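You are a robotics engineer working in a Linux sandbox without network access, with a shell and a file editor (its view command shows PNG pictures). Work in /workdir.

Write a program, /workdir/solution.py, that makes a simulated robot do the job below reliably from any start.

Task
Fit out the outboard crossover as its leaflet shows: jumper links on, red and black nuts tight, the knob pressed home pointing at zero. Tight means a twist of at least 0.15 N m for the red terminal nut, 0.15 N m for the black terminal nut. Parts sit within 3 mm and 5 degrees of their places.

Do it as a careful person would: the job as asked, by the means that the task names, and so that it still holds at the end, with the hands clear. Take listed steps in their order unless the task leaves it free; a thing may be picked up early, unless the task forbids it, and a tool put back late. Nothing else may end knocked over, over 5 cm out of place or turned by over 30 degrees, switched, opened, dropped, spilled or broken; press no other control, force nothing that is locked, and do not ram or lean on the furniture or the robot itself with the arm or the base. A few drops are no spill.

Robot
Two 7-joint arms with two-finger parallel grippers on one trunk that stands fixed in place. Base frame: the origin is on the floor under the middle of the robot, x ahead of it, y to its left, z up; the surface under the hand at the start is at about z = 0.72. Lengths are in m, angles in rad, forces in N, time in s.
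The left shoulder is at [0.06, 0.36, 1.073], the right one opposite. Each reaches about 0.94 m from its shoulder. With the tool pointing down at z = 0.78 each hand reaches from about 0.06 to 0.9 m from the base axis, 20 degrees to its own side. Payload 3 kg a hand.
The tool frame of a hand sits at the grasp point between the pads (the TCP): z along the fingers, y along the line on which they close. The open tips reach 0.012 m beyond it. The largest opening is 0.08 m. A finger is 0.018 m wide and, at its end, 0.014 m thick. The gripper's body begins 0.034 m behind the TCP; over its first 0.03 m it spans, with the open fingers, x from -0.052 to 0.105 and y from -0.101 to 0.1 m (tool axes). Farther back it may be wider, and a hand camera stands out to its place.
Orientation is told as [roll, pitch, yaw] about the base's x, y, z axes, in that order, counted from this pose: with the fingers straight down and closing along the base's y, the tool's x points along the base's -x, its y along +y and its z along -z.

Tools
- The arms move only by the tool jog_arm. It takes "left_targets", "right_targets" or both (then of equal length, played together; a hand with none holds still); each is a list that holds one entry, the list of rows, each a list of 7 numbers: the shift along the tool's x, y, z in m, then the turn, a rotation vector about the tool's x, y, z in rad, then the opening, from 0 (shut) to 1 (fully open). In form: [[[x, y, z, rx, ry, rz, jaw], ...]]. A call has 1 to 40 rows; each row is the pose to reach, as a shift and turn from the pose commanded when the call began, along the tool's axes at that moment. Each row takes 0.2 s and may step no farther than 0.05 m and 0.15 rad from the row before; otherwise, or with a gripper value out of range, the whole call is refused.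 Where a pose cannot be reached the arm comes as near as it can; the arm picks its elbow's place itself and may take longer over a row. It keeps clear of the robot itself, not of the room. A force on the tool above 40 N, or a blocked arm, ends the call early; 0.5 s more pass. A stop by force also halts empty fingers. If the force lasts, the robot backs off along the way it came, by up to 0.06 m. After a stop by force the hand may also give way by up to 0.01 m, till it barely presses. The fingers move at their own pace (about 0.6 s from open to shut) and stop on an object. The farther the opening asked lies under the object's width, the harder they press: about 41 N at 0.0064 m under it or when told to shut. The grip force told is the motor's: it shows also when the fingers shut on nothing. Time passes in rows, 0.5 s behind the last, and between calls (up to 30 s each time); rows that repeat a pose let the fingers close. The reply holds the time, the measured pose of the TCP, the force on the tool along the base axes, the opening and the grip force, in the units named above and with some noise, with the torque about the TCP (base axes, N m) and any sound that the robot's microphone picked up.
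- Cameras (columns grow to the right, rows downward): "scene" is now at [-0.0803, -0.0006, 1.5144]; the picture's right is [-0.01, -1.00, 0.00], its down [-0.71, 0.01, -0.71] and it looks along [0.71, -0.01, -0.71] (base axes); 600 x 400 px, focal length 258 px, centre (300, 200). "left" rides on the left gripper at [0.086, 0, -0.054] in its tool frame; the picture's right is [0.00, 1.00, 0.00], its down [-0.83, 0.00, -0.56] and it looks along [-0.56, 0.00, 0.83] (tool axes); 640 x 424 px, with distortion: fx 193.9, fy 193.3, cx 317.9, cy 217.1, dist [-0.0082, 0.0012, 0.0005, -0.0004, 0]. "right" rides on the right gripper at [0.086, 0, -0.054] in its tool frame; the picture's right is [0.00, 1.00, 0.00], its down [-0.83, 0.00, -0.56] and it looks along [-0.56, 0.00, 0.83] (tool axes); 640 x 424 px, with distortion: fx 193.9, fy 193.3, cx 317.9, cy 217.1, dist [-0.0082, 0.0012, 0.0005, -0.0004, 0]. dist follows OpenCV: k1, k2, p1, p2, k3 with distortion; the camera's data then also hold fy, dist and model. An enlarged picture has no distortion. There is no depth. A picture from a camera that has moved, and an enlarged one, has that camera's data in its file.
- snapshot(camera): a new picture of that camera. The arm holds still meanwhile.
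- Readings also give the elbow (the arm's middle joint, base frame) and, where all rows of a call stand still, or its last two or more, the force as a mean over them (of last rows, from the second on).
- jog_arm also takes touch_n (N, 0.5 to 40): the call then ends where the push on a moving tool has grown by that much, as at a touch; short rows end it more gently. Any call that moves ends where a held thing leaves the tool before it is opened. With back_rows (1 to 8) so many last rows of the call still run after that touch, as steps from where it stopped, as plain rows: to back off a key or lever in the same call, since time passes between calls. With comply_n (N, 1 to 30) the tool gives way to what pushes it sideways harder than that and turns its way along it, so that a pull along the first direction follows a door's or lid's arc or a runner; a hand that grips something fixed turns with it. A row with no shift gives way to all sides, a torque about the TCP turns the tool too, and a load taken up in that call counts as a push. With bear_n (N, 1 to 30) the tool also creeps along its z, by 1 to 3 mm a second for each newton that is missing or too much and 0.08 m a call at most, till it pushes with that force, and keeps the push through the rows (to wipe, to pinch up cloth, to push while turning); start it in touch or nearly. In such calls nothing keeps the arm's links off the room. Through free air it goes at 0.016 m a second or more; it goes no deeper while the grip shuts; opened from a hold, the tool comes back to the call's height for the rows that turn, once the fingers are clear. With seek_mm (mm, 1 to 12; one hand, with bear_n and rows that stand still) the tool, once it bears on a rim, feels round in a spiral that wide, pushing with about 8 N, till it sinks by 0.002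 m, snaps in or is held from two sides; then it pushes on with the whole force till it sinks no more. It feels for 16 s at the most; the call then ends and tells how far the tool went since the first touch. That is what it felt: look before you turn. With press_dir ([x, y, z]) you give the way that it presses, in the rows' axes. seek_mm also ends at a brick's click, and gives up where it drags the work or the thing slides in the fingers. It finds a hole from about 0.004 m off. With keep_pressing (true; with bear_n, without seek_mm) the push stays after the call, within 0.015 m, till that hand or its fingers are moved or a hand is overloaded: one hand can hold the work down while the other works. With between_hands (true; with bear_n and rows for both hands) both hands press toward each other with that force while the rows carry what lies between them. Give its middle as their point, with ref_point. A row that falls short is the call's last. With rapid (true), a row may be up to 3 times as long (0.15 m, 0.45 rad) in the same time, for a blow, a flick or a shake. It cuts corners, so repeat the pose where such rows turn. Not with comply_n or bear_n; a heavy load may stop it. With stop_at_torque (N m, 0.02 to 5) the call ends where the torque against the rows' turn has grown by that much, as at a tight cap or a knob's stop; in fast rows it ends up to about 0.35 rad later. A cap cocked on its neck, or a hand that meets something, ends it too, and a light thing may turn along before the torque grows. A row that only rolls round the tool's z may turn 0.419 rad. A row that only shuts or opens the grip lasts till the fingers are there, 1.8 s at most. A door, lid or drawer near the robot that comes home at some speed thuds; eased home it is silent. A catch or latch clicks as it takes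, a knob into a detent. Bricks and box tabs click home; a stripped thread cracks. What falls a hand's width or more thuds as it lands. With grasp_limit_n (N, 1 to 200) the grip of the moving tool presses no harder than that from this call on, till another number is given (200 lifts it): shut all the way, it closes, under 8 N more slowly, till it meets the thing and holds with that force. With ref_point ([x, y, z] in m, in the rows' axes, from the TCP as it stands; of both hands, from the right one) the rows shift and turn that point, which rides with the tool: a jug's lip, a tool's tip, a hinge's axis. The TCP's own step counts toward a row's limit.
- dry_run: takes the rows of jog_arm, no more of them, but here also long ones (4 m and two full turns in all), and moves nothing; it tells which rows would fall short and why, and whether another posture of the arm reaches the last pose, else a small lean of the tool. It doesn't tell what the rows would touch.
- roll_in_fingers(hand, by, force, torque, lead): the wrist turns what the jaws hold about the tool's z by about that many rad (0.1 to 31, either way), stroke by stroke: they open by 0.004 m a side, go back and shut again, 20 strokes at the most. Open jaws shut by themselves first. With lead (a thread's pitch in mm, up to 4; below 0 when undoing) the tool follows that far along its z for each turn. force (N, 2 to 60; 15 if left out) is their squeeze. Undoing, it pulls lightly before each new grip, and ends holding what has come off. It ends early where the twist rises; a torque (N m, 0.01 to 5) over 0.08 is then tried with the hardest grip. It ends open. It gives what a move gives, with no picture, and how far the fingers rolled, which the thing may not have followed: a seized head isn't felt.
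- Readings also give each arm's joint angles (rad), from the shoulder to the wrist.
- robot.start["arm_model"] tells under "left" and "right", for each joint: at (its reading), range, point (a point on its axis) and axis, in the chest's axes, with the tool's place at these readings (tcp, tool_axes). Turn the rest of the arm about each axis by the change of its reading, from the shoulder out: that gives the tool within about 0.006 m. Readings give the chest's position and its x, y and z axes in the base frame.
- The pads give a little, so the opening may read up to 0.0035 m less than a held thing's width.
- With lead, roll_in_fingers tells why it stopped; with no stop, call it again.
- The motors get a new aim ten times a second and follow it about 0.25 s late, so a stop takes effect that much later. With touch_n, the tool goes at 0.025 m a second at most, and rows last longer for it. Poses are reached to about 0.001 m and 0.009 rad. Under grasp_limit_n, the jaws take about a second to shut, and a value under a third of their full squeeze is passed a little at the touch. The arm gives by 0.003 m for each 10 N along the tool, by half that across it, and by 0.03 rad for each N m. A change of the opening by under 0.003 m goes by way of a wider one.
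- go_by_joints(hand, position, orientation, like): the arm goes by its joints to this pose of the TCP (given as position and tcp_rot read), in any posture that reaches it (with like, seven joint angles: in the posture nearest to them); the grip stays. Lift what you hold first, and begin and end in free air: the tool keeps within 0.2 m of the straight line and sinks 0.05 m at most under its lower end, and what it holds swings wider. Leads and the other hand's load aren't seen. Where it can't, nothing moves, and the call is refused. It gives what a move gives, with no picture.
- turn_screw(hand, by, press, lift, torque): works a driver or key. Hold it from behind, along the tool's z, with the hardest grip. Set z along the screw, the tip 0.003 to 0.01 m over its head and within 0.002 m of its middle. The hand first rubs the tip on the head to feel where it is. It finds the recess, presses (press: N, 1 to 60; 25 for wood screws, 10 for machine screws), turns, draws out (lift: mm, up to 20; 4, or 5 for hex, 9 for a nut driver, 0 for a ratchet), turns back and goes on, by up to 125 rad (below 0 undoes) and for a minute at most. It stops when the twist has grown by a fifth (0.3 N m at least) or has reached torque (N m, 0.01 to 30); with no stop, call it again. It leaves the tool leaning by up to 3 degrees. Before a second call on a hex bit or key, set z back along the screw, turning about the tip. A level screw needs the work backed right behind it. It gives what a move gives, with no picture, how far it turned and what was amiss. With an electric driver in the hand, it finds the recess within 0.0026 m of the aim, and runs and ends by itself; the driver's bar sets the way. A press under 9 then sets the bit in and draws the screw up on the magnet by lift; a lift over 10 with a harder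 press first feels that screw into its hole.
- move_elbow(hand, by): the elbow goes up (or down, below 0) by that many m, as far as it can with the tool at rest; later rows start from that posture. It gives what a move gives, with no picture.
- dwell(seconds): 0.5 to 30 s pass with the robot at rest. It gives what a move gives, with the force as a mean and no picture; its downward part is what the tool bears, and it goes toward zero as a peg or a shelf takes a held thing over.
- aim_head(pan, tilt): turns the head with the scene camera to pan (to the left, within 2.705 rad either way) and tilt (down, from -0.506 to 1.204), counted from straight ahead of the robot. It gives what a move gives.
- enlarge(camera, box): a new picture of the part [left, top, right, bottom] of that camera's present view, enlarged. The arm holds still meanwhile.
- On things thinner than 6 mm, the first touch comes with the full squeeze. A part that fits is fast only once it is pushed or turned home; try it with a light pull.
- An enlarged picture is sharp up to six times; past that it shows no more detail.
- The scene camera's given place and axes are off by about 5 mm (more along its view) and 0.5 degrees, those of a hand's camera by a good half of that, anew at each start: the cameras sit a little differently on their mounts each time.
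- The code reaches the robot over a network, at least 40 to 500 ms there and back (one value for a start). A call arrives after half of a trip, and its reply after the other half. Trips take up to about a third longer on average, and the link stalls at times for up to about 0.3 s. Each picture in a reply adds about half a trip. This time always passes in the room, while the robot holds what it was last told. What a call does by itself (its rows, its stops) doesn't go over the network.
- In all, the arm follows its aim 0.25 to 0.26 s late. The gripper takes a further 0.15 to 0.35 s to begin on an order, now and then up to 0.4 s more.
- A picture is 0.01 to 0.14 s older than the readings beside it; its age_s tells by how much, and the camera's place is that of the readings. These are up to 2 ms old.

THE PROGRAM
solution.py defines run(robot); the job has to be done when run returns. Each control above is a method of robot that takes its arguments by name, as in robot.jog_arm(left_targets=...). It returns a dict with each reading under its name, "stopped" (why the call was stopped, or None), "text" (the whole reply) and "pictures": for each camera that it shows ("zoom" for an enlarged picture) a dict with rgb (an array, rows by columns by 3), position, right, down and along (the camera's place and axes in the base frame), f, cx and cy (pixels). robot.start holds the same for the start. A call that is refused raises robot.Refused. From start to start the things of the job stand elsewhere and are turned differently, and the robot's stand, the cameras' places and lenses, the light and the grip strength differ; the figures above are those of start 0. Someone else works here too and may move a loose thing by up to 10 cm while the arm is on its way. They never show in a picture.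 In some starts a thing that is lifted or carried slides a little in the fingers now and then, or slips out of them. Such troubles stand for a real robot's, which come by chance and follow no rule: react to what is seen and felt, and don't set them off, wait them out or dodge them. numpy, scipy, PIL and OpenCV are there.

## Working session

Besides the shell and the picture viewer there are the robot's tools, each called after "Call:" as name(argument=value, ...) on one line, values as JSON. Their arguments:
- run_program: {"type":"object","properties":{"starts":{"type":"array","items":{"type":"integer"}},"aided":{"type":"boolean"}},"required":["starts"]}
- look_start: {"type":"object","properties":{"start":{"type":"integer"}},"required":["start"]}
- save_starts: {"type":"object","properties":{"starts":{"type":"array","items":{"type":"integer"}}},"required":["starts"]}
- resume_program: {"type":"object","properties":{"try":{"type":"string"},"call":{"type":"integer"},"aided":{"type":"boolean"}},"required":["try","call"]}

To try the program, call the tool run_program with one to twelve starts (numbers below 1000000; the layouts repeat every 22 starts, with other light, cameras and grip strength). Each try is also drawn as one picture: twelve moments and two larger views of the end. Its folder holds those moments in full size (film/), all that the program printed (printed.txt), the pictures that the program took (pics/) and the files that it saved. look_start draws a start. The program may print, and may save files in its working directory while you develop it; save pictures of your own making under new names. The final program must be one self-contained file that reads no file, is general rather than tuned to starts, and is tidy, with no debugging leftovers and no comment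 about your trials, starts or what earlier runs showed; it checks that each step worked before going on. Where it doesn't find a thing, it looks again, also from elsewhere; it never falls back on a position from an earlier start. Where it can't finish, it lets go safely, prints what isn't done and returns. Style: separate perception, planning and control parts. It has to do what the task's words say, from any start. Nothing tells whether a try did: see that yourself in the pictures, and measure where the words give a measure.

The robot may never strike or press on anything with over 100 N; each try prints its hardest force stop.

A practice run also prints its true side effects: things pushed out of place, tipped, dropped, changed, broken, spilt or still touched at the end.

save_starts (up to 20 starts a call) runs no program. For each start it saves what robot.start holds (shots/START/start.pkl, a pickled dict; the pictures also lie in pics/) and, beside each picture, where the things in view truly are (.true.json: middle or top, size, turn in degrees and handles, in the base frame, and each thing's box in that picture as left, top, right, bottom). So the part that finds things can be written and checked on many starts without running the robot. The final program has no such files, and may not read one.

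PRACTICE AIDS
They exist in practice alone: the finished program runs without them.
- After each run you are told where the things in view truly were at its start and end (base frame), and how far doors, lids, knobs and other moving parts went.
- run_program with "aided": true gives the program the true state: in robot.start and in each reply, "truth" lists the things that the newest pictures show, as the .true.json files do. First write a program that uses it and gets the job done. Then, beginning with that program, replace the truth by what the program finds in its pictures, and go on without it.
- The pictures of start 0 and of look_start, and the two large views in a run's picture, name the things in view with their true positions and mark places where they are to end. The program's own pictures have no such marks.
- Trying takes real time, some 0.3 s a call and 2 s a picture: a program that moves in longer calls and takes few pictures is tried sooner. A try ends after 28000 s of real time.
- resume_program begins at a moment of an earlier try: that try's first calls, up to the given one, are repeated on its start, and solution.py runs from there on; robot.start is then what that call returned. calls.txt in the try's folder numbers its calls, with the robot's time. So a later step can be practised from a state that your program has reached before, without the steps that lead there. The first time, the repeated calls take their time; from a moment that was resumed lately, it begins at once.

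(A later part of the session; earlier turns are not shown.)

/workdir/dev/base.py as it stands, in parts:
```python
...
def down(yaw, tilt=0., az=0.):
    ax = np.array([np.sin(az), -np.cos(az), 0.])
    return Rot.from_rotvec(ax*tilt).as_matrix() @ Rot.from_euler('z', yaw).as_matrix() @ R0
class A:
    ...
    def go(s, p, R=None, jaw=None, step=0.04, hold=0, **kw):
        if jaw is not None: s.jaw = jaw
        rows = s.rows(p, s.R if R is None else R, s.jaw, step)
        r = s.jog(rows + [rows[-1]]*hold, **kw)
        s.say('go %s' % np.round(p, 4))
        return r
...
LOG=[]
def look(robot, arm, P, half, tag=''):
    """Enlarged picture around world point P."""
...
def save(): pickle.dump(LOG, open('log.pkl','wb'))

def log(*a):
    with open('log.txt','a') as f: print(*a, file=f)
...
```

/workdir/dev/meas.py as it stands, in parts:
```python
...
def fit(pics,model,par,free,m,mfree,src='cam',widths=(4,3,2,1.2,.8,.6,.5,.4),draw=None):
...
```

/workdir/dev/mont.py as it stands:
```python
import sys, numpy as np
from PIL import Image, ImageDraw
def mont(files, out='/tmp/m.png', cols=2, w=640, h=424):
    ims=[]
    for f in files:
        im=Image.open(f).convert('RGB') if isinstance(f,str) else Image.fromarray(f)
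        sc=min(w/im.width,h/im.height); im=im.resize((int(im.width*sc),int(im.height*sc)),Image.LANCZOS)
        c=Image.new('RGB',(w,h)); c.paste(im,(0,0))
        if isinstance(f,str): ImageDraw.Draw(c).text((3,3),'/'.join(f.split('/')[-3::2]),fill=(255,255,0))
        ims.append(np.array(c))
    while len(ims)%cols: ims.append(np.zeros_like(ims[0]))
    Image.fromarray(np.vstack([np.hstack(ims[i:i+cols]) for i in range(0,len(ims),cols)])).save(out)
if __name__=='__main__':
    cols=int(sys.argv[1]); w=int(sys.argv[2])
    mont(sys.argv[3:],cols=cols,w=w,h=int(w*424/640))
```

View /tmp/m.png

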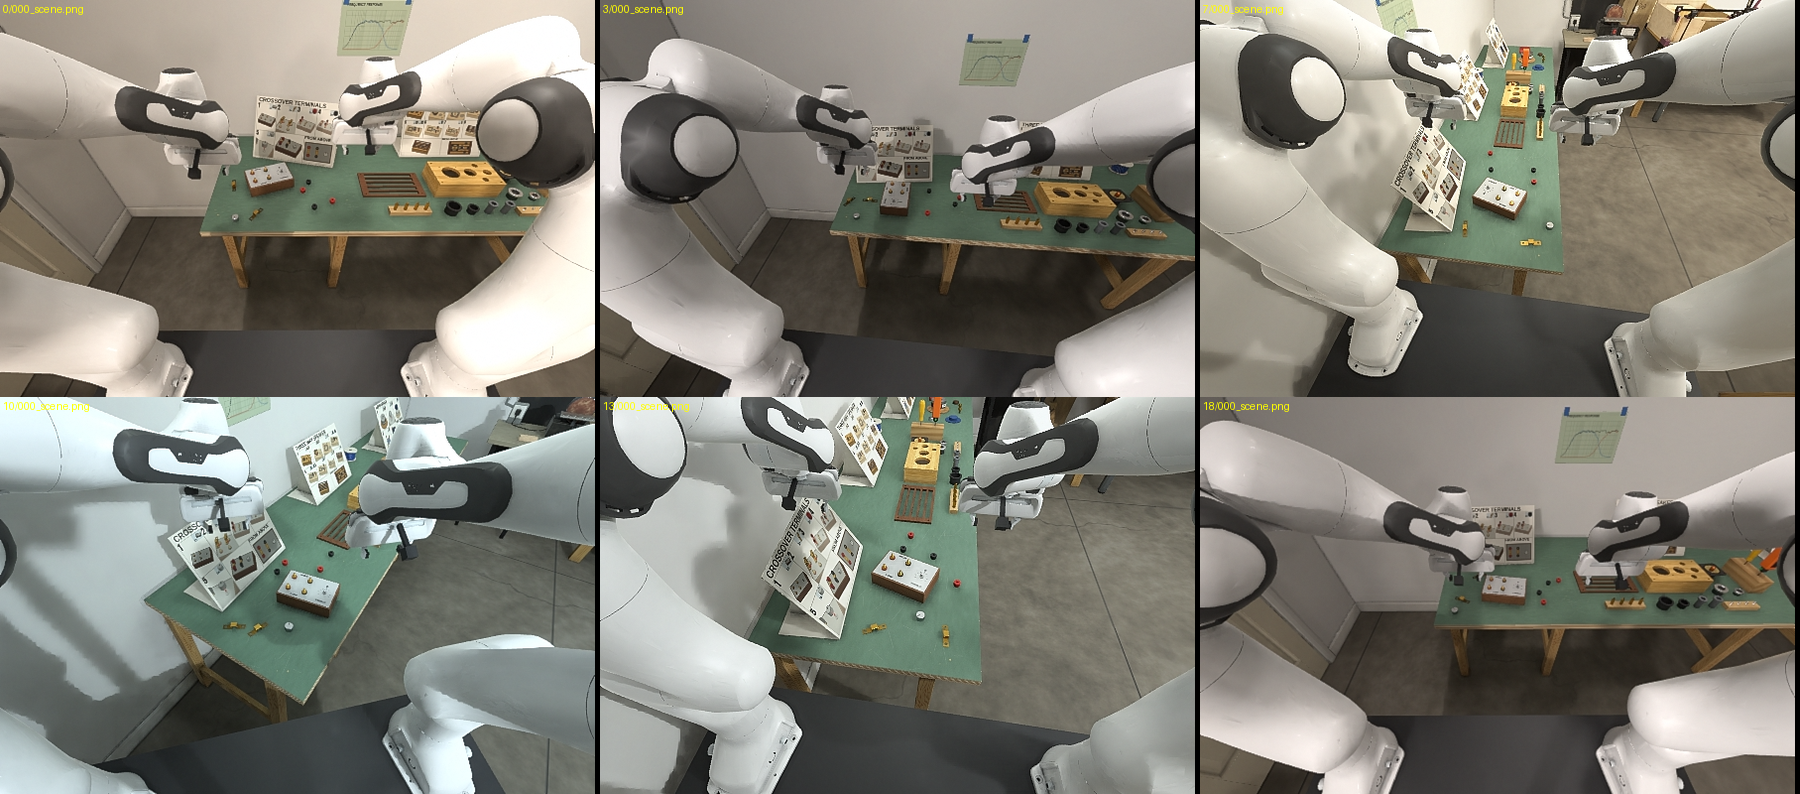

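```bash
cd /workdir; python3 - <<'E'
import pickle,numpy as np
from scipy.spatial.transform import Rotation as Rot
np.set_printoptions(precision=6,suppress=True,linewidth=160)
st=pickle.load(open('shots/7/start.pkl','rb'))
print([k for k in st])
am=st['arm_model']; print(am.keys(), am['left'].keys() if isinstance(am['left'],dict) else type(am['left']))
print(am['left'])
p=st['pictures']['left']; print({k:v for k,v in p.items() if k!='rgb'})
L=pickle.load(open('runs/004_start2/log.pkl','rb'))
for p in L[:24:3]:
    C=np.array([p['right'],p['down'],p['along']]).T
    print(p['tR'].T@(p['position']-p['tp']), p['tR'].T@p['along'], p['tR'].T@p['right'], np.abs(C.T@C-np.eye(3)).max())
E
cat dev/e9.py | head -60; grep -n "allow" -m3 runs/008_start2/*.txt | cut -c1-300
```

```text
['stopped', 'text', 'time', 'left_position', 'left_tcp_rot', 'left_contact_force', 'left_ft_torque', 'left_finger_gap', 'left_grasp_force', 'left_joint angles', 'left_elbow', 'right_position', 'right_tcp_rot', 'right_contact_force', 'right_ft_torque', 'right_finger_gap', 'right_grasp_force', 'right_joint angles', 'right_elbow', 'chest position', 'chest axes', 'head pan, tilt', 'pictures', 'arm_model']
dict_keys(['left', 'right']) dict_keys(['at', 'range', 'point', 'axis', 'slides', 'tcp', 'tool_axes'])
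{'at': [0.09547, 0.06458, -0.02409, 2.05478, 0.00175, 1.02224, 0.07034], 'range': [[-2.86234, 2.86234], [-1.72788, 1.72788], [-2.86234, 2.86234], [0.10472, 3.03687], [-2.86234, 2.86234], [-0.57596, 3.12414], [-3.64774, 2.07694]], 'point': [[0.06, 0.36, 0.0], [0.06, 0.36, 0.0], [0.0803, 0.3581, 0.3153], [0.1624, 0.3522, 0.31], [0.5322, 0.3259, 0.1801], [0.5322, 0.3259, 0.1801], [0.6199, 0.3197, 0.0731]], 'axis': [[0.0, 0.0, -1.0], [0.0954, 0.9954, 0.0], [-0.0643, 0.0062, -0.9979], [0.0714, 0.9974, 0.0016], [-0.8511, 0.0601, 0.5215], [0.0705, 0.9975, 0.0], [0.0001, 0.0, 1.0]], 'slides': [False, False, False, False, False, False, False], 'tcp': [0.6199, 0.3197, -0.0269], 'tool_axes': [[-1.0, 0.0002, 0.0001], [0.0002, 1.0, 0.0], [-0.0001, 0.0, -1.0]]}
{'position': array([0.5334, 0.3184, 1.1001]), 'right': array([ 0.0027,  1.    , -0.0009]), 'down': array([ 0.8277, -0.0016,  0.5612]), 'along': array([ 0.5612, -0.0023, -0.8277]), 'f': 193.9, 'cx': 317.9, 'cy': 217.1, 'fy': 193.3, 'dist': array([-0.0082,  0.0012,  0.0005, -0.0004,  0.    ]), 'model': 'radial', 'age_s': 0.031}
[ 0.0855 -0.0002 -0.0538] [-0.5613 -0.0006  0.8276] [-0.0018  1.     -0.0005] 7.033000000000007e-05
[ 0.085428  0.000156 -0.0539  ] [-0.560832 -0.000572  0.827904] [-0.000874  1.000062  0.0002  ] 0.0001252899999999446
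[ 0.086058  0.000523 -0.053929] [-0.562257 -0.001965  0.82698 ] [-0.000905  1.000025  0.001798] 0.0001480899999999341
[ 0.086791  0.000871 -0.054074] [-0.562717 -0.002174  0.826727] [-0.00164   1.000044  0.001503] 0.00013306000000001816
[ 0.087177 -0.000289 -0.054167] [-0.563451 -0.000699  0.8262  ] [0.000146 1.00004  0.000901] 0.00010064999999998866
[ 0.086026  0.000692 -0.053849] [-0.56111  -0.002724  0.827775] [-0.001829  1.000062  0.002107] 0.00013121000000015925
[ 0.085777 -0.000693 -0.053902] [-0.561452  0.001634  0.827452] [-0.000867  1.000063 -0.002394] 0.00014048000000000687
[ 0.086359 -0.000739 -0.053871] [-0.563029  0.00013   0.826429] [-0.001567  0.999943 -0.001297] 0.0001463499999999618
def run(robot):
    for side,sg in (('left',1),('right',-1)):
        H = A(robot, side)
        B=np.array([t['centre'] for t in robot.start['truth'] if 'cross' in t['name']][0]); B[2]=0.778
        for yaw, z, off in [(0,0.87,0.03),(-1.6*sg,0.86,0.02),(-3.2*sg,0.88,0.03),(1.5*sg,0.87,0.04)]:
            p = B + off*np.array([np.cos(yaw),np.sin(yaw),0]); p[2]=z
            H.go(p, down(yaw),hold=4)
            look(robot, H, B, 0.13, 'box')
        H.go([0.62,0.2*sg,0.86], down(0),hold=4)
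        for jaw,box in ((1.,[195,250,445,350]),(0.35,[255,255,385,345])):
            H.grip(jaw); H.upd(robot.dwell(seconds=0.5))
            pic=dict(robot.enlarge(camera=side,box=box)['pictures']['zoom']); pic.update(tag='fingers',side=side,tp=H.p,tR=H.R,gap=H.gap); LOG.append(pic)
        H.grip(1.)
        if side=='right':
            H.upd(robot.dwell(seconds=1)); cp,cR=H.p.copy(),H.R.copy(); rng=np.random.default_rng(0); E=[]
            for k in range(40):
                sc=[0.03,0.003,0.0007,0.0007][k%4]; d=rng.normal(size=3)*sc*[1,1,.3]; d=np.clip(d,-.028,.028); w=np.array([0,0,np.clip(rng.normal()*sc*3,-.14,.14)])
                H.jog([[*d,*w,1.]]); cp=cp+cR@d; cR=cR@Rot.from_rotvec(w).as_matrix(); e=[*(H.p-cp),*Rot.from_matrix(H.R@cR.T).as_rotvec()]
                H.upd(robot.dwell(seconds=0.5)); e+=[*(H.p-cp),*Rot.from_matrix(H.R@cR.T).as_rotvec()]
                H.upd(robot.dwell(seconds=1)); e+=[*(H.p-cp),*Rot.from_matrix(H.R@cR.T).as_rotvec()]; E.append(e)
            E=np.array(E)*1000
            for j in range(4): log('class',j,'mean',E[j::4].mean(0).round(1),'\n  sd',E[j::4].std(0).round(2))
            r=H.jog([[0,0,0,0,0,-0.4*(k+1),1.] for k in range(8)]); H.say('roll')
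            r=H.jog([[0,0,0,0,0,0.4*(k+1),1.] for k in range(12)]); H.say('roll')
            r=H.jog([[0,0,0,0,0,-0.4*(k+1),1.] for k in range(4)]); H.say('roll')
        H.go([0.38,0.33*sg,1.13], down(0)); log(H.q, H.last[side+'_elbow'])
    robot.snapshot(camera='scene')
    save()
```

```bash
cd /workdir; cat dev/e6.py | head -50; cat dev/e7.py | head -50; cat dev/show.sh; tail -c 1500 runs/010_start2/printed.txt
```

```text
def run(robot):
    L = A(robot, 'left'); Rr = A(robot, 'right'); Rr.jaw=0.
    for k in range(6):
        r=Rr.upd(robot.roll_in_fingers(hand='right', by=12, force=15, torque=0.25, lead=1.25)); Rr.say('roll')
        robot.enlarge(camera='right', box=[250,220,390,340])
        if k==0: log(list(r))
        if r['stopped'] or 'twist' in r['text']: break
    Rr.jaw=0.45
    Rr.go(Rr.p+[0,0,0.1])
    Rr.go([0.55,-0.1,0.92],down(0),jaw=0.4)
    L.go([0.55,0.16,0.95],down(-np.pi/2,0.98,-np.pi/2))
    robot.enlarge(camera='left', box=[160,60,480,272])
    Rr.go([0.55,-0.12,0.92],down(np.pi/2),jaw=0.4)
    robot.enlarge(camera='left', box=[160,60,480,272])
BY=3.12645
def bx(x,y,z): return np.array([0.7060+x*np.cos(BY)-y*np.sin(BY),0.0412+x*np.sin(BY)+y*np.cos(BY),0.778+z])
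def run(robot):
    L = A(robot, 'left'); Rr = A(robot, 'right'); Rr.jaw=0.45
    T=bx(-0.006,0.029,0.0277+0.0065)
    Rr.go(T+[0,0,0.02],down(2.2)); Rr.settle(T+[0,0,0.004],down(2.2)); Rr.settle(T-[0,0,0.003],down(2.2))
    Rr.grip(0., grasp_limit_n=200)
    for k in range(22):
        Rr.jog([[0,0,0,0,0,0.02,0.],[0,0,0,0,0,0.04,0.],[0,0,0,0,0,0.04,0.],[0,0,0,0,0,0.04,0.]]); r=Rr.last
        log('tw',r['right_tcp_rot'][2],r['right_ft_torque'],r.get('right_mean force'),r['right_grasp_force'],r['right_finger_gap'],r['stopped'],r.get('heard'))
    Rr.grip(0.45); Rr.go(Rr.p+[0,0,0.1]); Rr.go([0.55,-0.25,0.95],down(0))
    P=np.array([0.6978,0.299,0.741]); ky=0.2054; yaw=-1.5
    L.go(P+[0,0,0.1],down(yaw),jaw=0.6); L.settle(P+[0,0,0.02],down(yaw)); L.settle(P,down(yaw)); L.grip(0.)
    L.go(P+[0,0,0.1]); look(robot,L,L.p+[0,0,-.01],0.03)
    R=down(yaw+BY-ky); T=bx(0.06,-0.004,0.016+0.021+0.004)
    L.go(T+[0,0,0.02],R); L.settle(T,R,4); look(robot,L,L.p+[0,0,-.015],0.04)
    for k in range(16):
        L.jog([[0,0,0.0008,0,0,0,0.]]+[[0,0,0.0016,0,0,0,0.]]*3); r=L.last
        log('pr',round(L.p[2]-0.778,4),r.get('left_mean force'),r['stopped'],r.get('heard'))
        if r['stopped']: break
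    look(robot,L,L.p+[0,0,-.015],0.04); save()
#!/bin/bash
cat $1/log.txt | sed 's/ stop None \[\]//; s/  */ /g; s/\[ /[/g' | cut -c1-${2:-260}
```

```bash
cd /workdir/dev; python3 - <<'E'
import pickle,numpy as np
from meas import *
for r in ('011_start2','011_start18'):
  L=pickle.load(open(f'../runs/{r}/log.pkl','rb'))
  for p in L[:6]:
    print(p['tR'].T@(p['position']-p['tp'])*1000, p['tR'].T@p['along'], p['tR'].T@p['right'], p['age_s'] if 'age_s' in p else '')
par,m=pickle.load(open('/tmp/boxfit.pkl','rb'))
L=pickle.load(open('../runs/011_start2/log.pkl','rb'))
for src in ('cam','tcp'):
    print(src)
    q,mm,_=fit(L[:4],box,par,['x','y','yaw'],m,[0,1,2,3,4,5],src=src,widths=(2,1,.7,.5))
    for p in L[:4]:
        import io,contextlib
        with contextlib.redirect_stdout(io.StringIO()): q2,_,_=fit([p],box,q,['x','y','z','yaw'],mm,[],src=src,widths=(1,.7,.5))
        print([round((q2[k]-q[k])*1000,2) for k in ('x','y','z','yaw')])
E
```

```text
[ 85.2994  -0.3706 -54.2   ] [-0.5613  0.0004  0.8277] [-0.0002  1.     -0.0006] 0.046
[ 86.0567   0.7483 -53.728 ] [-0.5624 -0.0018  0.8269] [-0.0012  1.0001  0.0013] 0.052
[ 86.7702   0.1601 -53.9264] [-0.5633 -0.002   0.8263] [-0.0012  1.      0.0016] 0.024
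[ 86.3543  -0.9958 -53.8032] [-0.5628  0.0005  0.8266] [-0.0008  1.     -0.0011] 0.031
[ 86.5537  -0.9808 -53.6032] [-0.5629  0.0013  0.8265] [-0.0001  1.0001 -0.0014] 0.032
[ 86.5537  -0.9808 -53.6032] [-0.5629  0.0012  0.8265] [-0.0001  1.0001 -0.0014] 0.052
[ 86.9   0.1 -53.8] [-0.5629  0.0007  0.8266] [ 0.001   1.     -0.0001] 0.044
[ 86.0592  -1.0754 -54.2162] [-0.561   0.0008  0.8278] [0.0015 0.9999 0.    ] 0.022
[ 85.3187  -0.1774 -53.4998] [-0.5622  0.0013  0.827 ] [ 0.001   1.0001 -0.0009] 0.034
[ 86.1922   0.6701 -53.7994] [-0.5631  0.0015  0.8264] [ 0.0023  1.     -0.0004] 0.047
[ 86.075    0.9632 -53.8703] [-0.5617 -0.0003  0.8274] [0.0017 1.     0.0015] 0.044
[ 86.075    0.9632 -53.8703] [-0.5616 -0.0004  0.8274] [0.0016 1.     0.0015] 0.034
cam
median res mm [0.16 0.13 0.1  0.13]
{'x': 706.96, 'y': 41.22, 'z': 778.13, 'yaw': 3113.16, 'hx': 95.04, 'hy': 61.09, 'xr': -68.29, 'xb': -6.15, 'yh': 29.09, 'yl': -28.99, 'ri': 9.91, 'hi': 4.42, 'rs': 8.2, 'hs': 5.74, 'hp': 20.66, 'rt': 2.98, 'rp': 3.92, 'xs': 60.16, 'ys': 0.58, 'hk': 20.82, 'rkt': 1.31, 'rk': 1.6} mount [-0.1995  1.9616 -1.1252  3.9905 -6.615  13.2999  0.    ]
[np.float64(0.05), np.float64(0.04), np.float64(0.07), np.float64(0.07)]
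[np.float64(0.0), np.float64(-0.01), np.float64(0.07), np.float64(-0.5)]
[np.float64(-0.01), np.float64(0.07), np.float64(-0.05), np.float64(0.27)]
[np.float64(-0.03), np.float64(-0.07), np.float64(-0.29), np.float64(0.74)]
tcp
median res mm [0.16 0.15 0.11 0.11]
{'x': 706.41, 'y': 41.28, 'z': 778.13, 'yaw': 3130.14, 'hx': 95.04, 'hy': 61.09, 'xr': -68.29, 'xb': -6.15, 'yh': 29.09, 'yl': -28.99, 'ri': 9.91, 'hi': 4.42, 'rs': 8.2, 'hs': 5.74, 'hp': 20.66, 'rt': 2.98, 'rp': 3.92, 'xs': 60.16, 'ys': 0.58, 'hk': 20.82, 'rkt': 1.31, 'rk': 1.6} mount [-1.353   1.6313 -1.1432  0.5179  2.6619  0.1933  0.    ]
[np.float64(0.02), np.float64(0.04), np.float64(-0.03), np.float64(-0.55)]
[np.float64(0.05), np.float64(-0.06), np.float64(0.21), np.float64(-0.27)]
[np.float64(0.02), np.float64(0.08), np.float64(-0.13), np.float64(0.55)]
[np.float64(-0.05), np.float64(-0.03), np.float64(-0.24), np.float64(0.62)]
```

```bash
mkdir -p /workdir/dev/src && cd /workdir/dev && cat > collect.py <<'E'
def run(robot):
    B=np.array([t['centre'] for t in robot.start['truth'] if 'cross' in t['name']][0]); B[2]=0.778
    arms={s:A(robot,s) for s in ('left','right')}
    for s,sg in (('left',1),('right',-1)):
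        arms[s].go([0.38,0.33*sg,1.13],down(0),hold=2); log(arms[s].q, arms[s].last[s+'_elbow'])
    r=robot.snapshot(camera='scene'); p=r['pictures']['scene']; LOG.append(dict(p,tag='full',truth=r.get('truth')))
    C=np.array([p['right'],p['down'],p['along']]).T
    P=np.array([[x,y,0.72] for x,y in ((0.2,0.35),(0.2,-0.35),(0.5,0.55),(0.5,-0.55),(1.12,0.55),(1.12,-0.55))]); d=(P-p['position'])@C
    uv=np.c_[p['cx']+p['f']*d[:,0]/d[:,2],p['cy']+p['f']*d[:,1]/d[:,2]]; lo,hi=uv.min(0),uv.max(0); mid=(lo+hi)/2
    w=int(max(hi[0]-lo[0],(hi[1]-lo[1])*1.5)/6+1)*3; h=w*2//3
    u0,v0=int(mid[0]),int(mid[1])
    for i in (-1,0):
        for j in (-1,0):
            r=robot.enlarge(camera='scene',box=[u0+i*w,v0+j*h,u0+(i+1)*w,v0+(j+1)*h]); LOG.append(dict(r['pictures']['zoom'],tag='tile',truth=r.get('truth')))
    for s,sg in (('left',1),('right',-1)):
        H=arms[s]; S=np.array([0.06,0.36*sg]); d=B[:2]-S; D=np.linalg.norm(d); az=np.arctan2(d[1],d[0])
        H.go([*(S+d/D*min(D,0.72)),1.04],down(az),hold=3)
        r=robot.enlarge(camera=s,box=[110,0,530,278]); LOG.append(dict(r['pictures']['zoom'],tag='wide',side=s,tp=H.p,tR=H.R,gap=H.gap,truth=r.get('truth')))
        if s=='right':
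            for yaw,z in ((-1.5,0.93),(0,0.90),(1.5,0.89)):
                H.go([*(S+d/D*min(D,0.76)),z],down(az+yaw),hold=3); look(robot,H,B,0.15,'box')['gap']=H.gap
            H.go([*(S+d/D*min(D,0.72)),1.04],down(az))
        H.go([0.38,0.33*sg,1.13],down(0))
    save()
E
cat base.py collect.py > ../solution.py
```

```text
(no output)
```

Call:
run_program(starts=[0,3,5,7,10,11,13,14,17,18], aided=true)

```text
start 0: the program ran to its end; ended at 42 s after 20 calls; force stops 0; side effects: none; picture: runs/012_start0/film.png
truly, at the start (base frame, m): outboard crossover middle [0.811, 0.126, 0.759], turned -70.0 degrees; jumper link middle [0.621, 0.168, 0.728], turned -125.0 degrees; jumper link middle [0.799, 0.29, 0.728], turned 100.0 degrees; red terminal nut middle [0.686, -0.155, 0.73], turned 112.0 degrees; red terminal nut middle [0.753, -0.029, 0.73], turned 115.0 degrees; black terminal nut middle [0.809, -0.056, 0.73], turned -109.0 degrees; black terminal nut middle [0.652, -0.076, 0.73], turned 40.0 degrees; treble knob middle [0.592, 0.248, 0.729], turned 66.0 degrees; grille peg middle [0.63, -0.407, 0.755], turned -90.0 degrees; grille peg middle [0.63, -0.449, 0.755], turned -90.0 degrees; grille peg middle [0.63, -0.491, 0.755], turned -90.0 degrees; peg block middle [0.63, -0.47, 0.73], turned -90.0 degrees; slatted grille middle [0.8, -0.435, 0.725], turned -90.0 degrees; grille peg middle [0.63, -0.533, 0.755], turned -90.0 degrees
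truly, at the end (base frame, m): outboard crossover middle [0.811, 0.126, 0.759], turned -70.0 degrees; jumper link middle [0.621, 0.168, 0.728], turned -125.0 degrees; jumper link middle [0.799, 0.29, 0.728], turned 100.0 degrees; red terminal nut middle [0.686, -0.155, 0.73], turned 112.0 degrees; red terminal nut middle [0.753, -0.029, 0.73], turned 115.0 degrees; black terminal nut middle [0.809, -0.056, 0.73], turned -109.0 degrees; black terminal nut middle [0.652, -0.076, 0.73], turned 40.0 degrees; treble knob middle [0.592, 0.248, 0.729], turned 66.0 degrees

start 3: the program ran to its end; ended at 32 s after 20 calls; force stops 0; side effects: none; picture: runs/012_start3/film.png
truly, at the start (base frame, m): outboard crossover middle [0.794, 0.101, 0.759], turned 178.0 degrees; jumper link middle [0.792, 0.235, 0.728], turned -1.0 degrees; jumper link middle [0.776, 0.338, 0.728], turned -119.0 degrees; red terminal nut middle [0.717, -0.055, 0.73], turned 44.0 degrees; red terminal nut middle [0.844, -0.219, 0.73], turned -11.0 degrees; black terminal nut middle [0.885, -0.064, 0.73], turned 161.0 degrees; black terminal nut middle [0.791, -0.19, 0.73], turned 115.0 degrees; treble knob middle [0.668, 0.276, 0.729], turned 66.0 degrees; grille peg middle [0.68, -0.407, 0.755], turned -90.0 degrees; grille peg middle [0.68, -0.449, 0.755], turned -90.0 degrees; grille peg middle [0.68, -0.491, 0.755], turned -90.0 degrees; peg block middle [0.68, -0.47, 0.73], turned -90.0 degrees; grille peg middle [0.68, -0.533, 0.755], turned -90.0 degrees
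truly, at the end (base frame, m): outboard crossover middle [0.794, 0.101, 0.759], turned 178.0 degrees; jumper link middle [0.792, 0.235, 0.728], turned -1.0 degrees; jumper link middle [0.776, 0.338, 0.728], turned -119.0 degrees; red terminal nut middle [0.717, -0.055, 0.73], turned 44.0 degrees; red terminal nut middle [0.844, -0.219, 0.73], turned -11.0 degrees; black terminal nut middle [0.885, -0.064, 0.73], turned 161.0 degrees; black terminal nut middle [0.791, -0.19, 0.73], turned 115.0 degrees; treble knob middle [0.668, 0.276, 0.729], turned 66.0 degrees

start 5: the program ran to its end; ended at 37 s after 20 calls; force stops 0; side effects: none; picture: runs/012_start5/film.png
truly, at the start (base frame, m): outboard crossover middle [0.725, 0.035, 0.759], turned -9.0 degrees; jumper link middle [0.706, 0.185, 0.728], turned -84.0 degrees; jumper link middle [0.857, 0.243, 0.728], turned 47.0 degrees; red terminal nut middle [0.698, -0.174, 0.73], turned 111.0 degrees; red terminal nut middle [0.846, -0.266, 0.73], turned 20.0 degrees; black terminal nut middle [0.738, -0.091, 0.73], turned 34.0 degrees; black terminal nut middle [0.632, -0.249, 0.73], turned 126.0 degrees; treble knob middle [0.633, 0.257, 0.729], turned 9.0 degrees; grille peg middle [0.63, -0.457, 0.755], turned -90.0 degrees; grille peg middle [0.63, -0.499, 0.755], turned -90.0 degrees; grille peg middle [0.63, -0.541, 0.755], turned -90.0 degrees; peg block middle [0.63, -0.52, 0.73], turned -90.0 degrees
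truly, at the end (base frame, m): outboard crossover middle [0.725, 0.035, 0.759], turned -9.0 degrees; jumper link middle [0.706, 0.185, 0.728], turned -84.0 degrees; jumper link middle [0.857, 0.243, 0.728], turned 47.0 degrees; red terminal nut middle [0.698, -0.174, 0.73], turned 111.0 degrees; red terminal nut middle [0.846, -0.266, 0.73], turned 20.0 degrees; black terminal nut middle [0.738, -0.091, 0.73], turned 34.0 degrees; black terminal nut middle [0.632, -0.249, 0.73], turned 126.0 degrees; treble knob middle [0.633, 0.257, 0.729], turned 9.0 degrees

start 7: the program ran to its end; ended at 36 s after 20 calls; force stops 0; side effects: none; picture: runs/012_start7/film.png
truly, at the start (base frame, m): outboard crossover middle [0.557, 0.094, 0.759], turned 70.0 degrees; jumper link middle [0.402, 0.215, 0.728], turned -79.0 degrees; jumper link middle [0.371, -0.05, 0.728], turned 8.0 degrees; red terminal nut middle [0.689, -0.05, 0.73], turned 162.0 degrees; red terminal nut middle [0.872, 0.187, 0.73], turned -82.0 degrees; black terminal nut middle [0.748, 0.163, 0.73], turned -110.0 degrees; black terminal nut middle [0.77, -0.045, 0.73], turned -160.0 degrees; treble knob middle [0.452, -0.12, 0.729], turned 22.0 degrees; leaflet middle [0.578, 0.378, 0.853], turned 5.0 degrees
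truly, at the end (base frame, m): outboard crossover middle [0.557, 0.094, 0.759], turned 70.0 degrees; jumper link middle [0.402, 0.215, 0.728], turned -79.0 degrees; jumper link middle [0.371, -0.05, 0.728], turned 8.0 degrees; red terminal nut middle [0.689, -0.05, 0.73], turned 162.0 degrees; red terminal nut middle [0.872, 0.187, 0.73], turned -82.0 degrees; black terminal nut middle [0.748, 0.163, 0.73], turned -110.0 degrees; black terminal nut middle [0.77, -0.045, 0.73], turned -160.0 degrees; treble knob middle [0.452, -0.12, 0.729], turned 22.0 degrees; leaflet middle [0.578, 0.378, 0.853], turned 5.0 degrees

start 10: the program ran to its end; ended at 33 s after 20 calls; force stops 0; side effects: none; picture: runs/012_start10/film.png
truly, at the start (base frame, m): outboard crossover middle [0.586, -0.204, 0.759], turned -125.0 degrees; jumper link middle [0.512, 0.074, 0.728], turned -11.0 degrees; jumper link middle [0.485, -0.004, 0.728], turned -151.0 degrees; red terminal nut middle [0.717, -0.286, 0.73], turned -25.0 degrees; red terminal nut middle [0.788, -0.154, 0.73], turned 25.0 degrees; black terminal nut middle [0.741, -0.113, 0.73], turned -64.0 degrees; black terminal nut middle [0.803, -0.357, 0.73], turned -94.0 degrees; treble knob middle [0.465, -0.107, 0.729], turned -110.0 degrees; leaflet middle [0.804, 0.038, 0.853], turned -43.0 degrees
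truly, at the end (base frame, m): outboard crossover middle [0.586, -0.204, 0.759], turned -125.0 degrees; jumper link middle [0.512, 0.074, 0.728], turned -11.0 degrees; jumper link middle [0.485, -0.004, 0.728], turned -151.0 degrees; red terminal nut middle [0.717, -0.286, 0.73], turned -25.0 degrees; red terminal nut middle [0.788, -0.154, 0.73], turned 25.0 degrees; black terminal nut middle [0.741, -0.113, 0.73], turned -64.0 degrees; black terminal nut middle [0.803, -0.357, 0.73], turned -94.0 degrees; treble knob middle [0.465, -0.107, 0.729], turned -110.0 degrees

start 11: the program ran to its end; ended at 33 s after 20 calls; force stops 0; side effects: none; picture: runs/012_start11/film.png
truly, at the start (base frame, m): outboard crossover middle [0.805, -0.048, 0.759], turned -14.0 degrees; jumper link middle [0.845, 0.075, 0.728], turned -80.0 degrees; jumper link middle [0.685, 0.218, 0.728], turned 148.0 degrees; red terminal nut middle [0.617, -0.043, 0.73], turned -164.0 degrees; red terminal nut middle [0.807, -0.21, 0.73], turned 67.0 degrees; black terminal nut middle [0.616, -0.114, 0.73], turned -5.0 degrees; black terminal nut middle [0.744, -0.316, 0.73], turned 96.0 degrees; treble knob middle [0.688, 0.08, 0.729], turned -10.0 degrees; grille peg middle [0.63, -0.507, 0.755], turned -90.0 degrees; grille peg middle [0.63, -0.549, 0.755], turned -90.0 degrees; grille peg middle [0.63, -0.591, 0.755], turned -90.0 degrees; peg block middle [0.63, -0.57, 0.73], turned -90.0 degrees; grille peg middle [0.63, -0.633, 0.755], turned -90.0 degrees
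truly, at the end (base frame, m): outboard crossover middle [0.805, -0.048, 0.759], turned -14.0 degrees; jumper link middle [0.845, 0.075, 0.728], turned -80.0 degrees; jumper link middle [0.685, 0.218, 0.728], turned 148.0 degrees; red terminal nut middle [0.617, -0.043, 0.73], turned -164.0 degrees; red terminal nut middle [0.807, -0.21, 0.73], turned 67.0 degrees; black terminal nut middle [0.616, -0.114, 0.73], turned -5.0 degrees; black terminal nut middle [0.744, -0.316, 0.73], turned 96.0 degrees; treble knob middle [0.688, 0.08, 0.729], turned -10.0 degrees

start 13: the program ran to its end; ended at 33 s after 20 calls; force stops 0; side effects: none; picture: runs/012_start13/film.png
truly, at the start (base frame, m): outboard crossover middle [0.606, 0.086, 0.759], turned -109.0 degrees; jumper link middle [0.393, 0.156, 0.728], turned 27.0 degrees; jumper link middle [0.401, -0.065, 0.728], turned 95.0 degrees; red terminal nut middle [0.613, -0.093, 0.73], turned -94.0 degrees; red terminal nut middle [0.845, 0.096, 0.73], turned -53.0 degrees; black terminal nut middle [0.738, -0.003, 0.73], turned 128.0 degrees; black terminal nut middle [0.76, 0.116, 0.73], turned -79.0 degrees; treble knob middle [0.457, 0.019, 0.729], turned 36.0 degrees; leaflet middle [0.544, 0.359, 0.853], turned 3.0 degrees
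truly, at the end (base frame, m): outboard crossover middle [0.606, 0.086, 0.759], turned -109.0 degrees; jumper link middle [0.393, 0.156, 0.728], turned 27.0 degrees; jumper link middle [0.401, -0.065, 0.728], turned 95.0 degrees; red terminal nut middle [0.613, -0.093, 0.73], turned -94.0 degrees; red terminal nut middle [0.845, 0.096, 0.73], turned -53.0 degrees; black terminal nut middle [0.738, -0.003, 0.73], turned 128.0 degrees; black terminal nut middle [0.76, 0.116, 0.73], turned -79.0 degrees; treble knob middle [0.457, 0.019, 0.729], turned 36.0 degrees; leaflet middle [0.544, 0.359, 0.853], turned 3.0 degrees

start 14: the program ran to its end; ended at 31 s after 20 calls; force stops 0; side effects: none; picture: runs/012_start14/film.png
truly, at the start (base frame, m): outboard crossover middle [0.739, 0.008, 0.759], turned 158.0 degrees; jumper link middle [0.661, 0.174, 0.728], turned -166.0 degrees; jumper link middle [0.811, 0.235, 0.728], turned 175.0 degrees; red terminal nut middle [0.815, -0.129, 0.73], turned 81.0 degrees; red terminal nut middle [0.912, -0.205, 0.73], turned -1.0 degrees; black terminal nut middle [0.764, -0.161, 0.73], turned -163.0 degrees; black terminal nut middle [0.653, -0.202, 0.73], turned -55.0 degrees; treble knob middle [0.576, 0.21, 0.729], turned -130.0 degrees; grille peg middle [0.63, -0.457, 0.755], turned -90.0 degrees; grille peg middle [0.63, -0.499, 0.755], turned -90.0 degrees; grille peg middle [0.63, -0.541, 0.755], turned -90.0 degrees; peg block middle [0.63, -0.52, 0.73], turned -90.0 degrees; grille peg middle [0.63, -0.583, 0.755], turned -90.0 degrees
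truly, at the end (base frame, m): outboard crossover middle [0.739, 0.008, 0.759], turned 158.0 degrees; jumper link middle [0.661, 0.174, 0.728], turned -166.0 degrees; jumper link middle [0.811, 0.235, 0.728], turned 175.0 degrees; red terminal nut middle [0.815, -0.129, 0.73], turned 81.0 degrees; red terminal nut middle [0.912, -0.205, 0.73], turned -1.0 degrees; black terminal nut middle [0.764, -0.161, 0.73], turned -163.0 degrees; black terminal nut middle [0.653, -0.202, 0.73], turned -55.0 degrees; treble knob middle [0.576, 0.21, 0.729], turned -130.0 degrees

start 17: the program ran to its end; ended at 31 s after 20 calls; force stops 0; side effects: none; picture: runs/012_start17/film.png
truly, at the start (base frame, m): outboard crossover middle [0.578, 0.047, 0.759], turned -85.0 degrees; jumper link middle [0.388, 0.033, 0.728], turned 24.0 degrees; jumper link middle [0.301, 0.021, 0.728], turned -150.0 degrees; red terminal nut middle [0.771, 0.009, 0.73], turned 139.0 degrees; red terminal nut middle [0.727, -0.047, 0.73], turned -74.0 degrees; black terminal nut middle [0.727, 0.156, 0.73], turned -166.0 degrees; black terminal nut middle [0.841, 0.061, 0.73], turned -122.0 degrees; treble knob middle [0.364, -0.1, 0.729], turned 21.0 degrees; leaflet middle [0.529, 0.346, 0.853], turned -15.0 degrees
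truly, at the end (base frame, m): outboard crossover middle [0.578, 0.047, 0.759], turned -85.0 degrees; jumper link middle [0.388, 0.033, 0.728], turned 24.0 degrees; jumper link middle [0.301, 0.021, 0.728], turned -150.0 degrees; red terminal nut middle [0.771, 0.009, 0.73], turned 139.0 degrees; red terminal nut middle [0.727, -0.047, 0.73], turned -74.0 degrees; black terminal nut middle [0.727, 0.156, 0.73], turned -166.0 degrees; black terminal nut middle [0.841, 0.061, 0.73], turned -122.0 degrees; treble knob middle [0.364, -0.1, 0.729], turned 21.0 degrees; leaflet middle [0.529, 0.346, 0.853], turned -15.0 degrees

start 18: the program ran to its end; ended at 35 s after 20 calls; force stops 0; side effects: none; picture: runs/012_start18/film.png
truly, at the start (base frame, m): outboard crossover middle [0.715, -0.028, 0.759], turned -98.0 degrees; jumper link middle [0.849, 0.1, 0.728], turned -158.0 degrees; jumper link middle [0.676, 0.172, 0.728], turned -24.0 degrees; red terminal nut middle [0.648, -0.205, 0.73], turned 136.0 degrees; red terminal nut middle [0.801, -0.302, 0.73], turned -22.0 degrees; black terminal nut middle [0.713, -0.193, 0.73], turned 108.0 degrees; black terminal nut middle [0.782, -0.247, 0.73], turned 82.0 degrees; treble knob middle [0.601, 0.197, 0.729], turned -57.0 degrees; grille peg middle [0.63, -0.507, 0.755], turned -90.0 degrees; grille peg middle [0.63, -0.549, 0.755], turned -90.0 degrees; grille peg middle [0.63, -0.591, 0.755], turned -90.0 degrees; peg block middle [0.63, -0.57, 0.73], turned -90.0 degrees; grille peg middle [0.63, -0.633, 0.755], turned -90.0 degrees
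truly, at the end (base frame, m): outboard crossover middle [0.715, -0.028, 0.759], turned -98.0 degrees; jumper link middle [0.849, 0.1, 0.728], turned -158.0 degrees; jumper link middle [0.676, 0.172, 0.728], turned -24.0 degrees; red terminal nut middle [0.648, -0.205, 0.73], turned 136.0 degrees; red terminal nut middle [0.801, -0.302, 0.73], turned -22.0 degrees; black terminal nut middle [0.713, -0.193, 0.73], turned 108.0 degrees; black terminal nut middle [0.782, -0.247, 0.73], turned 82.0 degrees; treble knob middle [0.601, 0.197, 0.729], turned -57.0 degrees
```

```bash
cd /workdir/dev; python3 - <<'E'
import pickle,numpy as np,json
from mont import mont
ims=[]
T={}
for s in (0,3,5,7,10,11,13,14,17,18):
    L=pickle.load(open(f'../runs/012_start{s}/log.pkl','rb'))
    t=[p for p in L if p['tag']=='tile']
    im=np.vstack([np.hstack([t[0]['rgb'],t[2]['rgb']]),np.hstack([t[1]['rgb'],t[3]['rgb']])]); ims.append(im)
    if s in (0,7): print([(p['f'],p['cx'],p['cy'],p['rgb'].shape,p['along']) for p in t], L[0]['f'],L[0]['cx'],L[0]['cy'],L[0]['along'])
mont([ims[i] for i in (0,1,3,4)],cols=2,w=900,h=600)
E
ls ../runs/012_start0; cat ../runs/012_start7/log.txt | head -4 | cut -c1-200
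```

```text
[(1053.7, 608.2, 257.1, (400, 600, 3), array([ 0.7059, -0.0053, -0.7083])), (1053.7, 608.2, -142.9, (400, 600, 3), array([ 0.7059, -0.0053, -0.7083])), (1053.7, 8.2, 257.1, (400, 600, 3), array([ 0.7059, -0.0053, -0.7083])), (1053.7, 8.2, -142.9, (400, 600, 3), array([ 0.7059, -0.0053, -0.7083]))] 258.2 300.0 200.0 [ 0.7059 -0.0053 -0.7083]
[(1051.2, 486.4, 340.9, (400, 600, 3), array([ 0.6436,  0.0802, -0.7611])), (1051.2, 486.4, -59.1, (400, 600, 3), array([ 0.6436,  0.0802, -0.7611])), (1051.2, -113.6, 340.9, (400, 600, 3), array([ 0.6436,  0.0802, -0.7611])), (1051.2, -113.6, -59.1, (400, 600, 3), array([ 0.6436,  0.0802, -0.7611]))] 231.3 300.0 200.0 [ 0.6436  0.0802 -0.7611]
calls.txt
film
film.png
log.pkl
log.txt
pics
printed.txt
solution.py
2.5 left go [0.38 0.33 1.13] -> p [0.3789 0.3323 1.1316] rpy [0.0, 0.0, 0.0] F [ 0.1 -0.1  0. ] T [-0.01 -0.01  0.03] gap 0.0801 g 0.0 stop None []
[ 0.094 -0.768 -0.005  2.599 -0.003  1.311  0.091] [-0.1023, 0.3785, 1.3563]
5.2 right go [ 0.38 -0.33  1.13] -> p [ 0.3782 -0.3289  1.1307] rpy [0.0, 0.0, 0.0] F [-0.1  0.  -0.7] T [0.01 0.   0.02] gap 0.0801 g 0.0 stop None []
[ 0.178 -0.771 -0.065  2.601 -0.047  1.309  0.143] [-0.1, -0.3949, 1.3555]
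```

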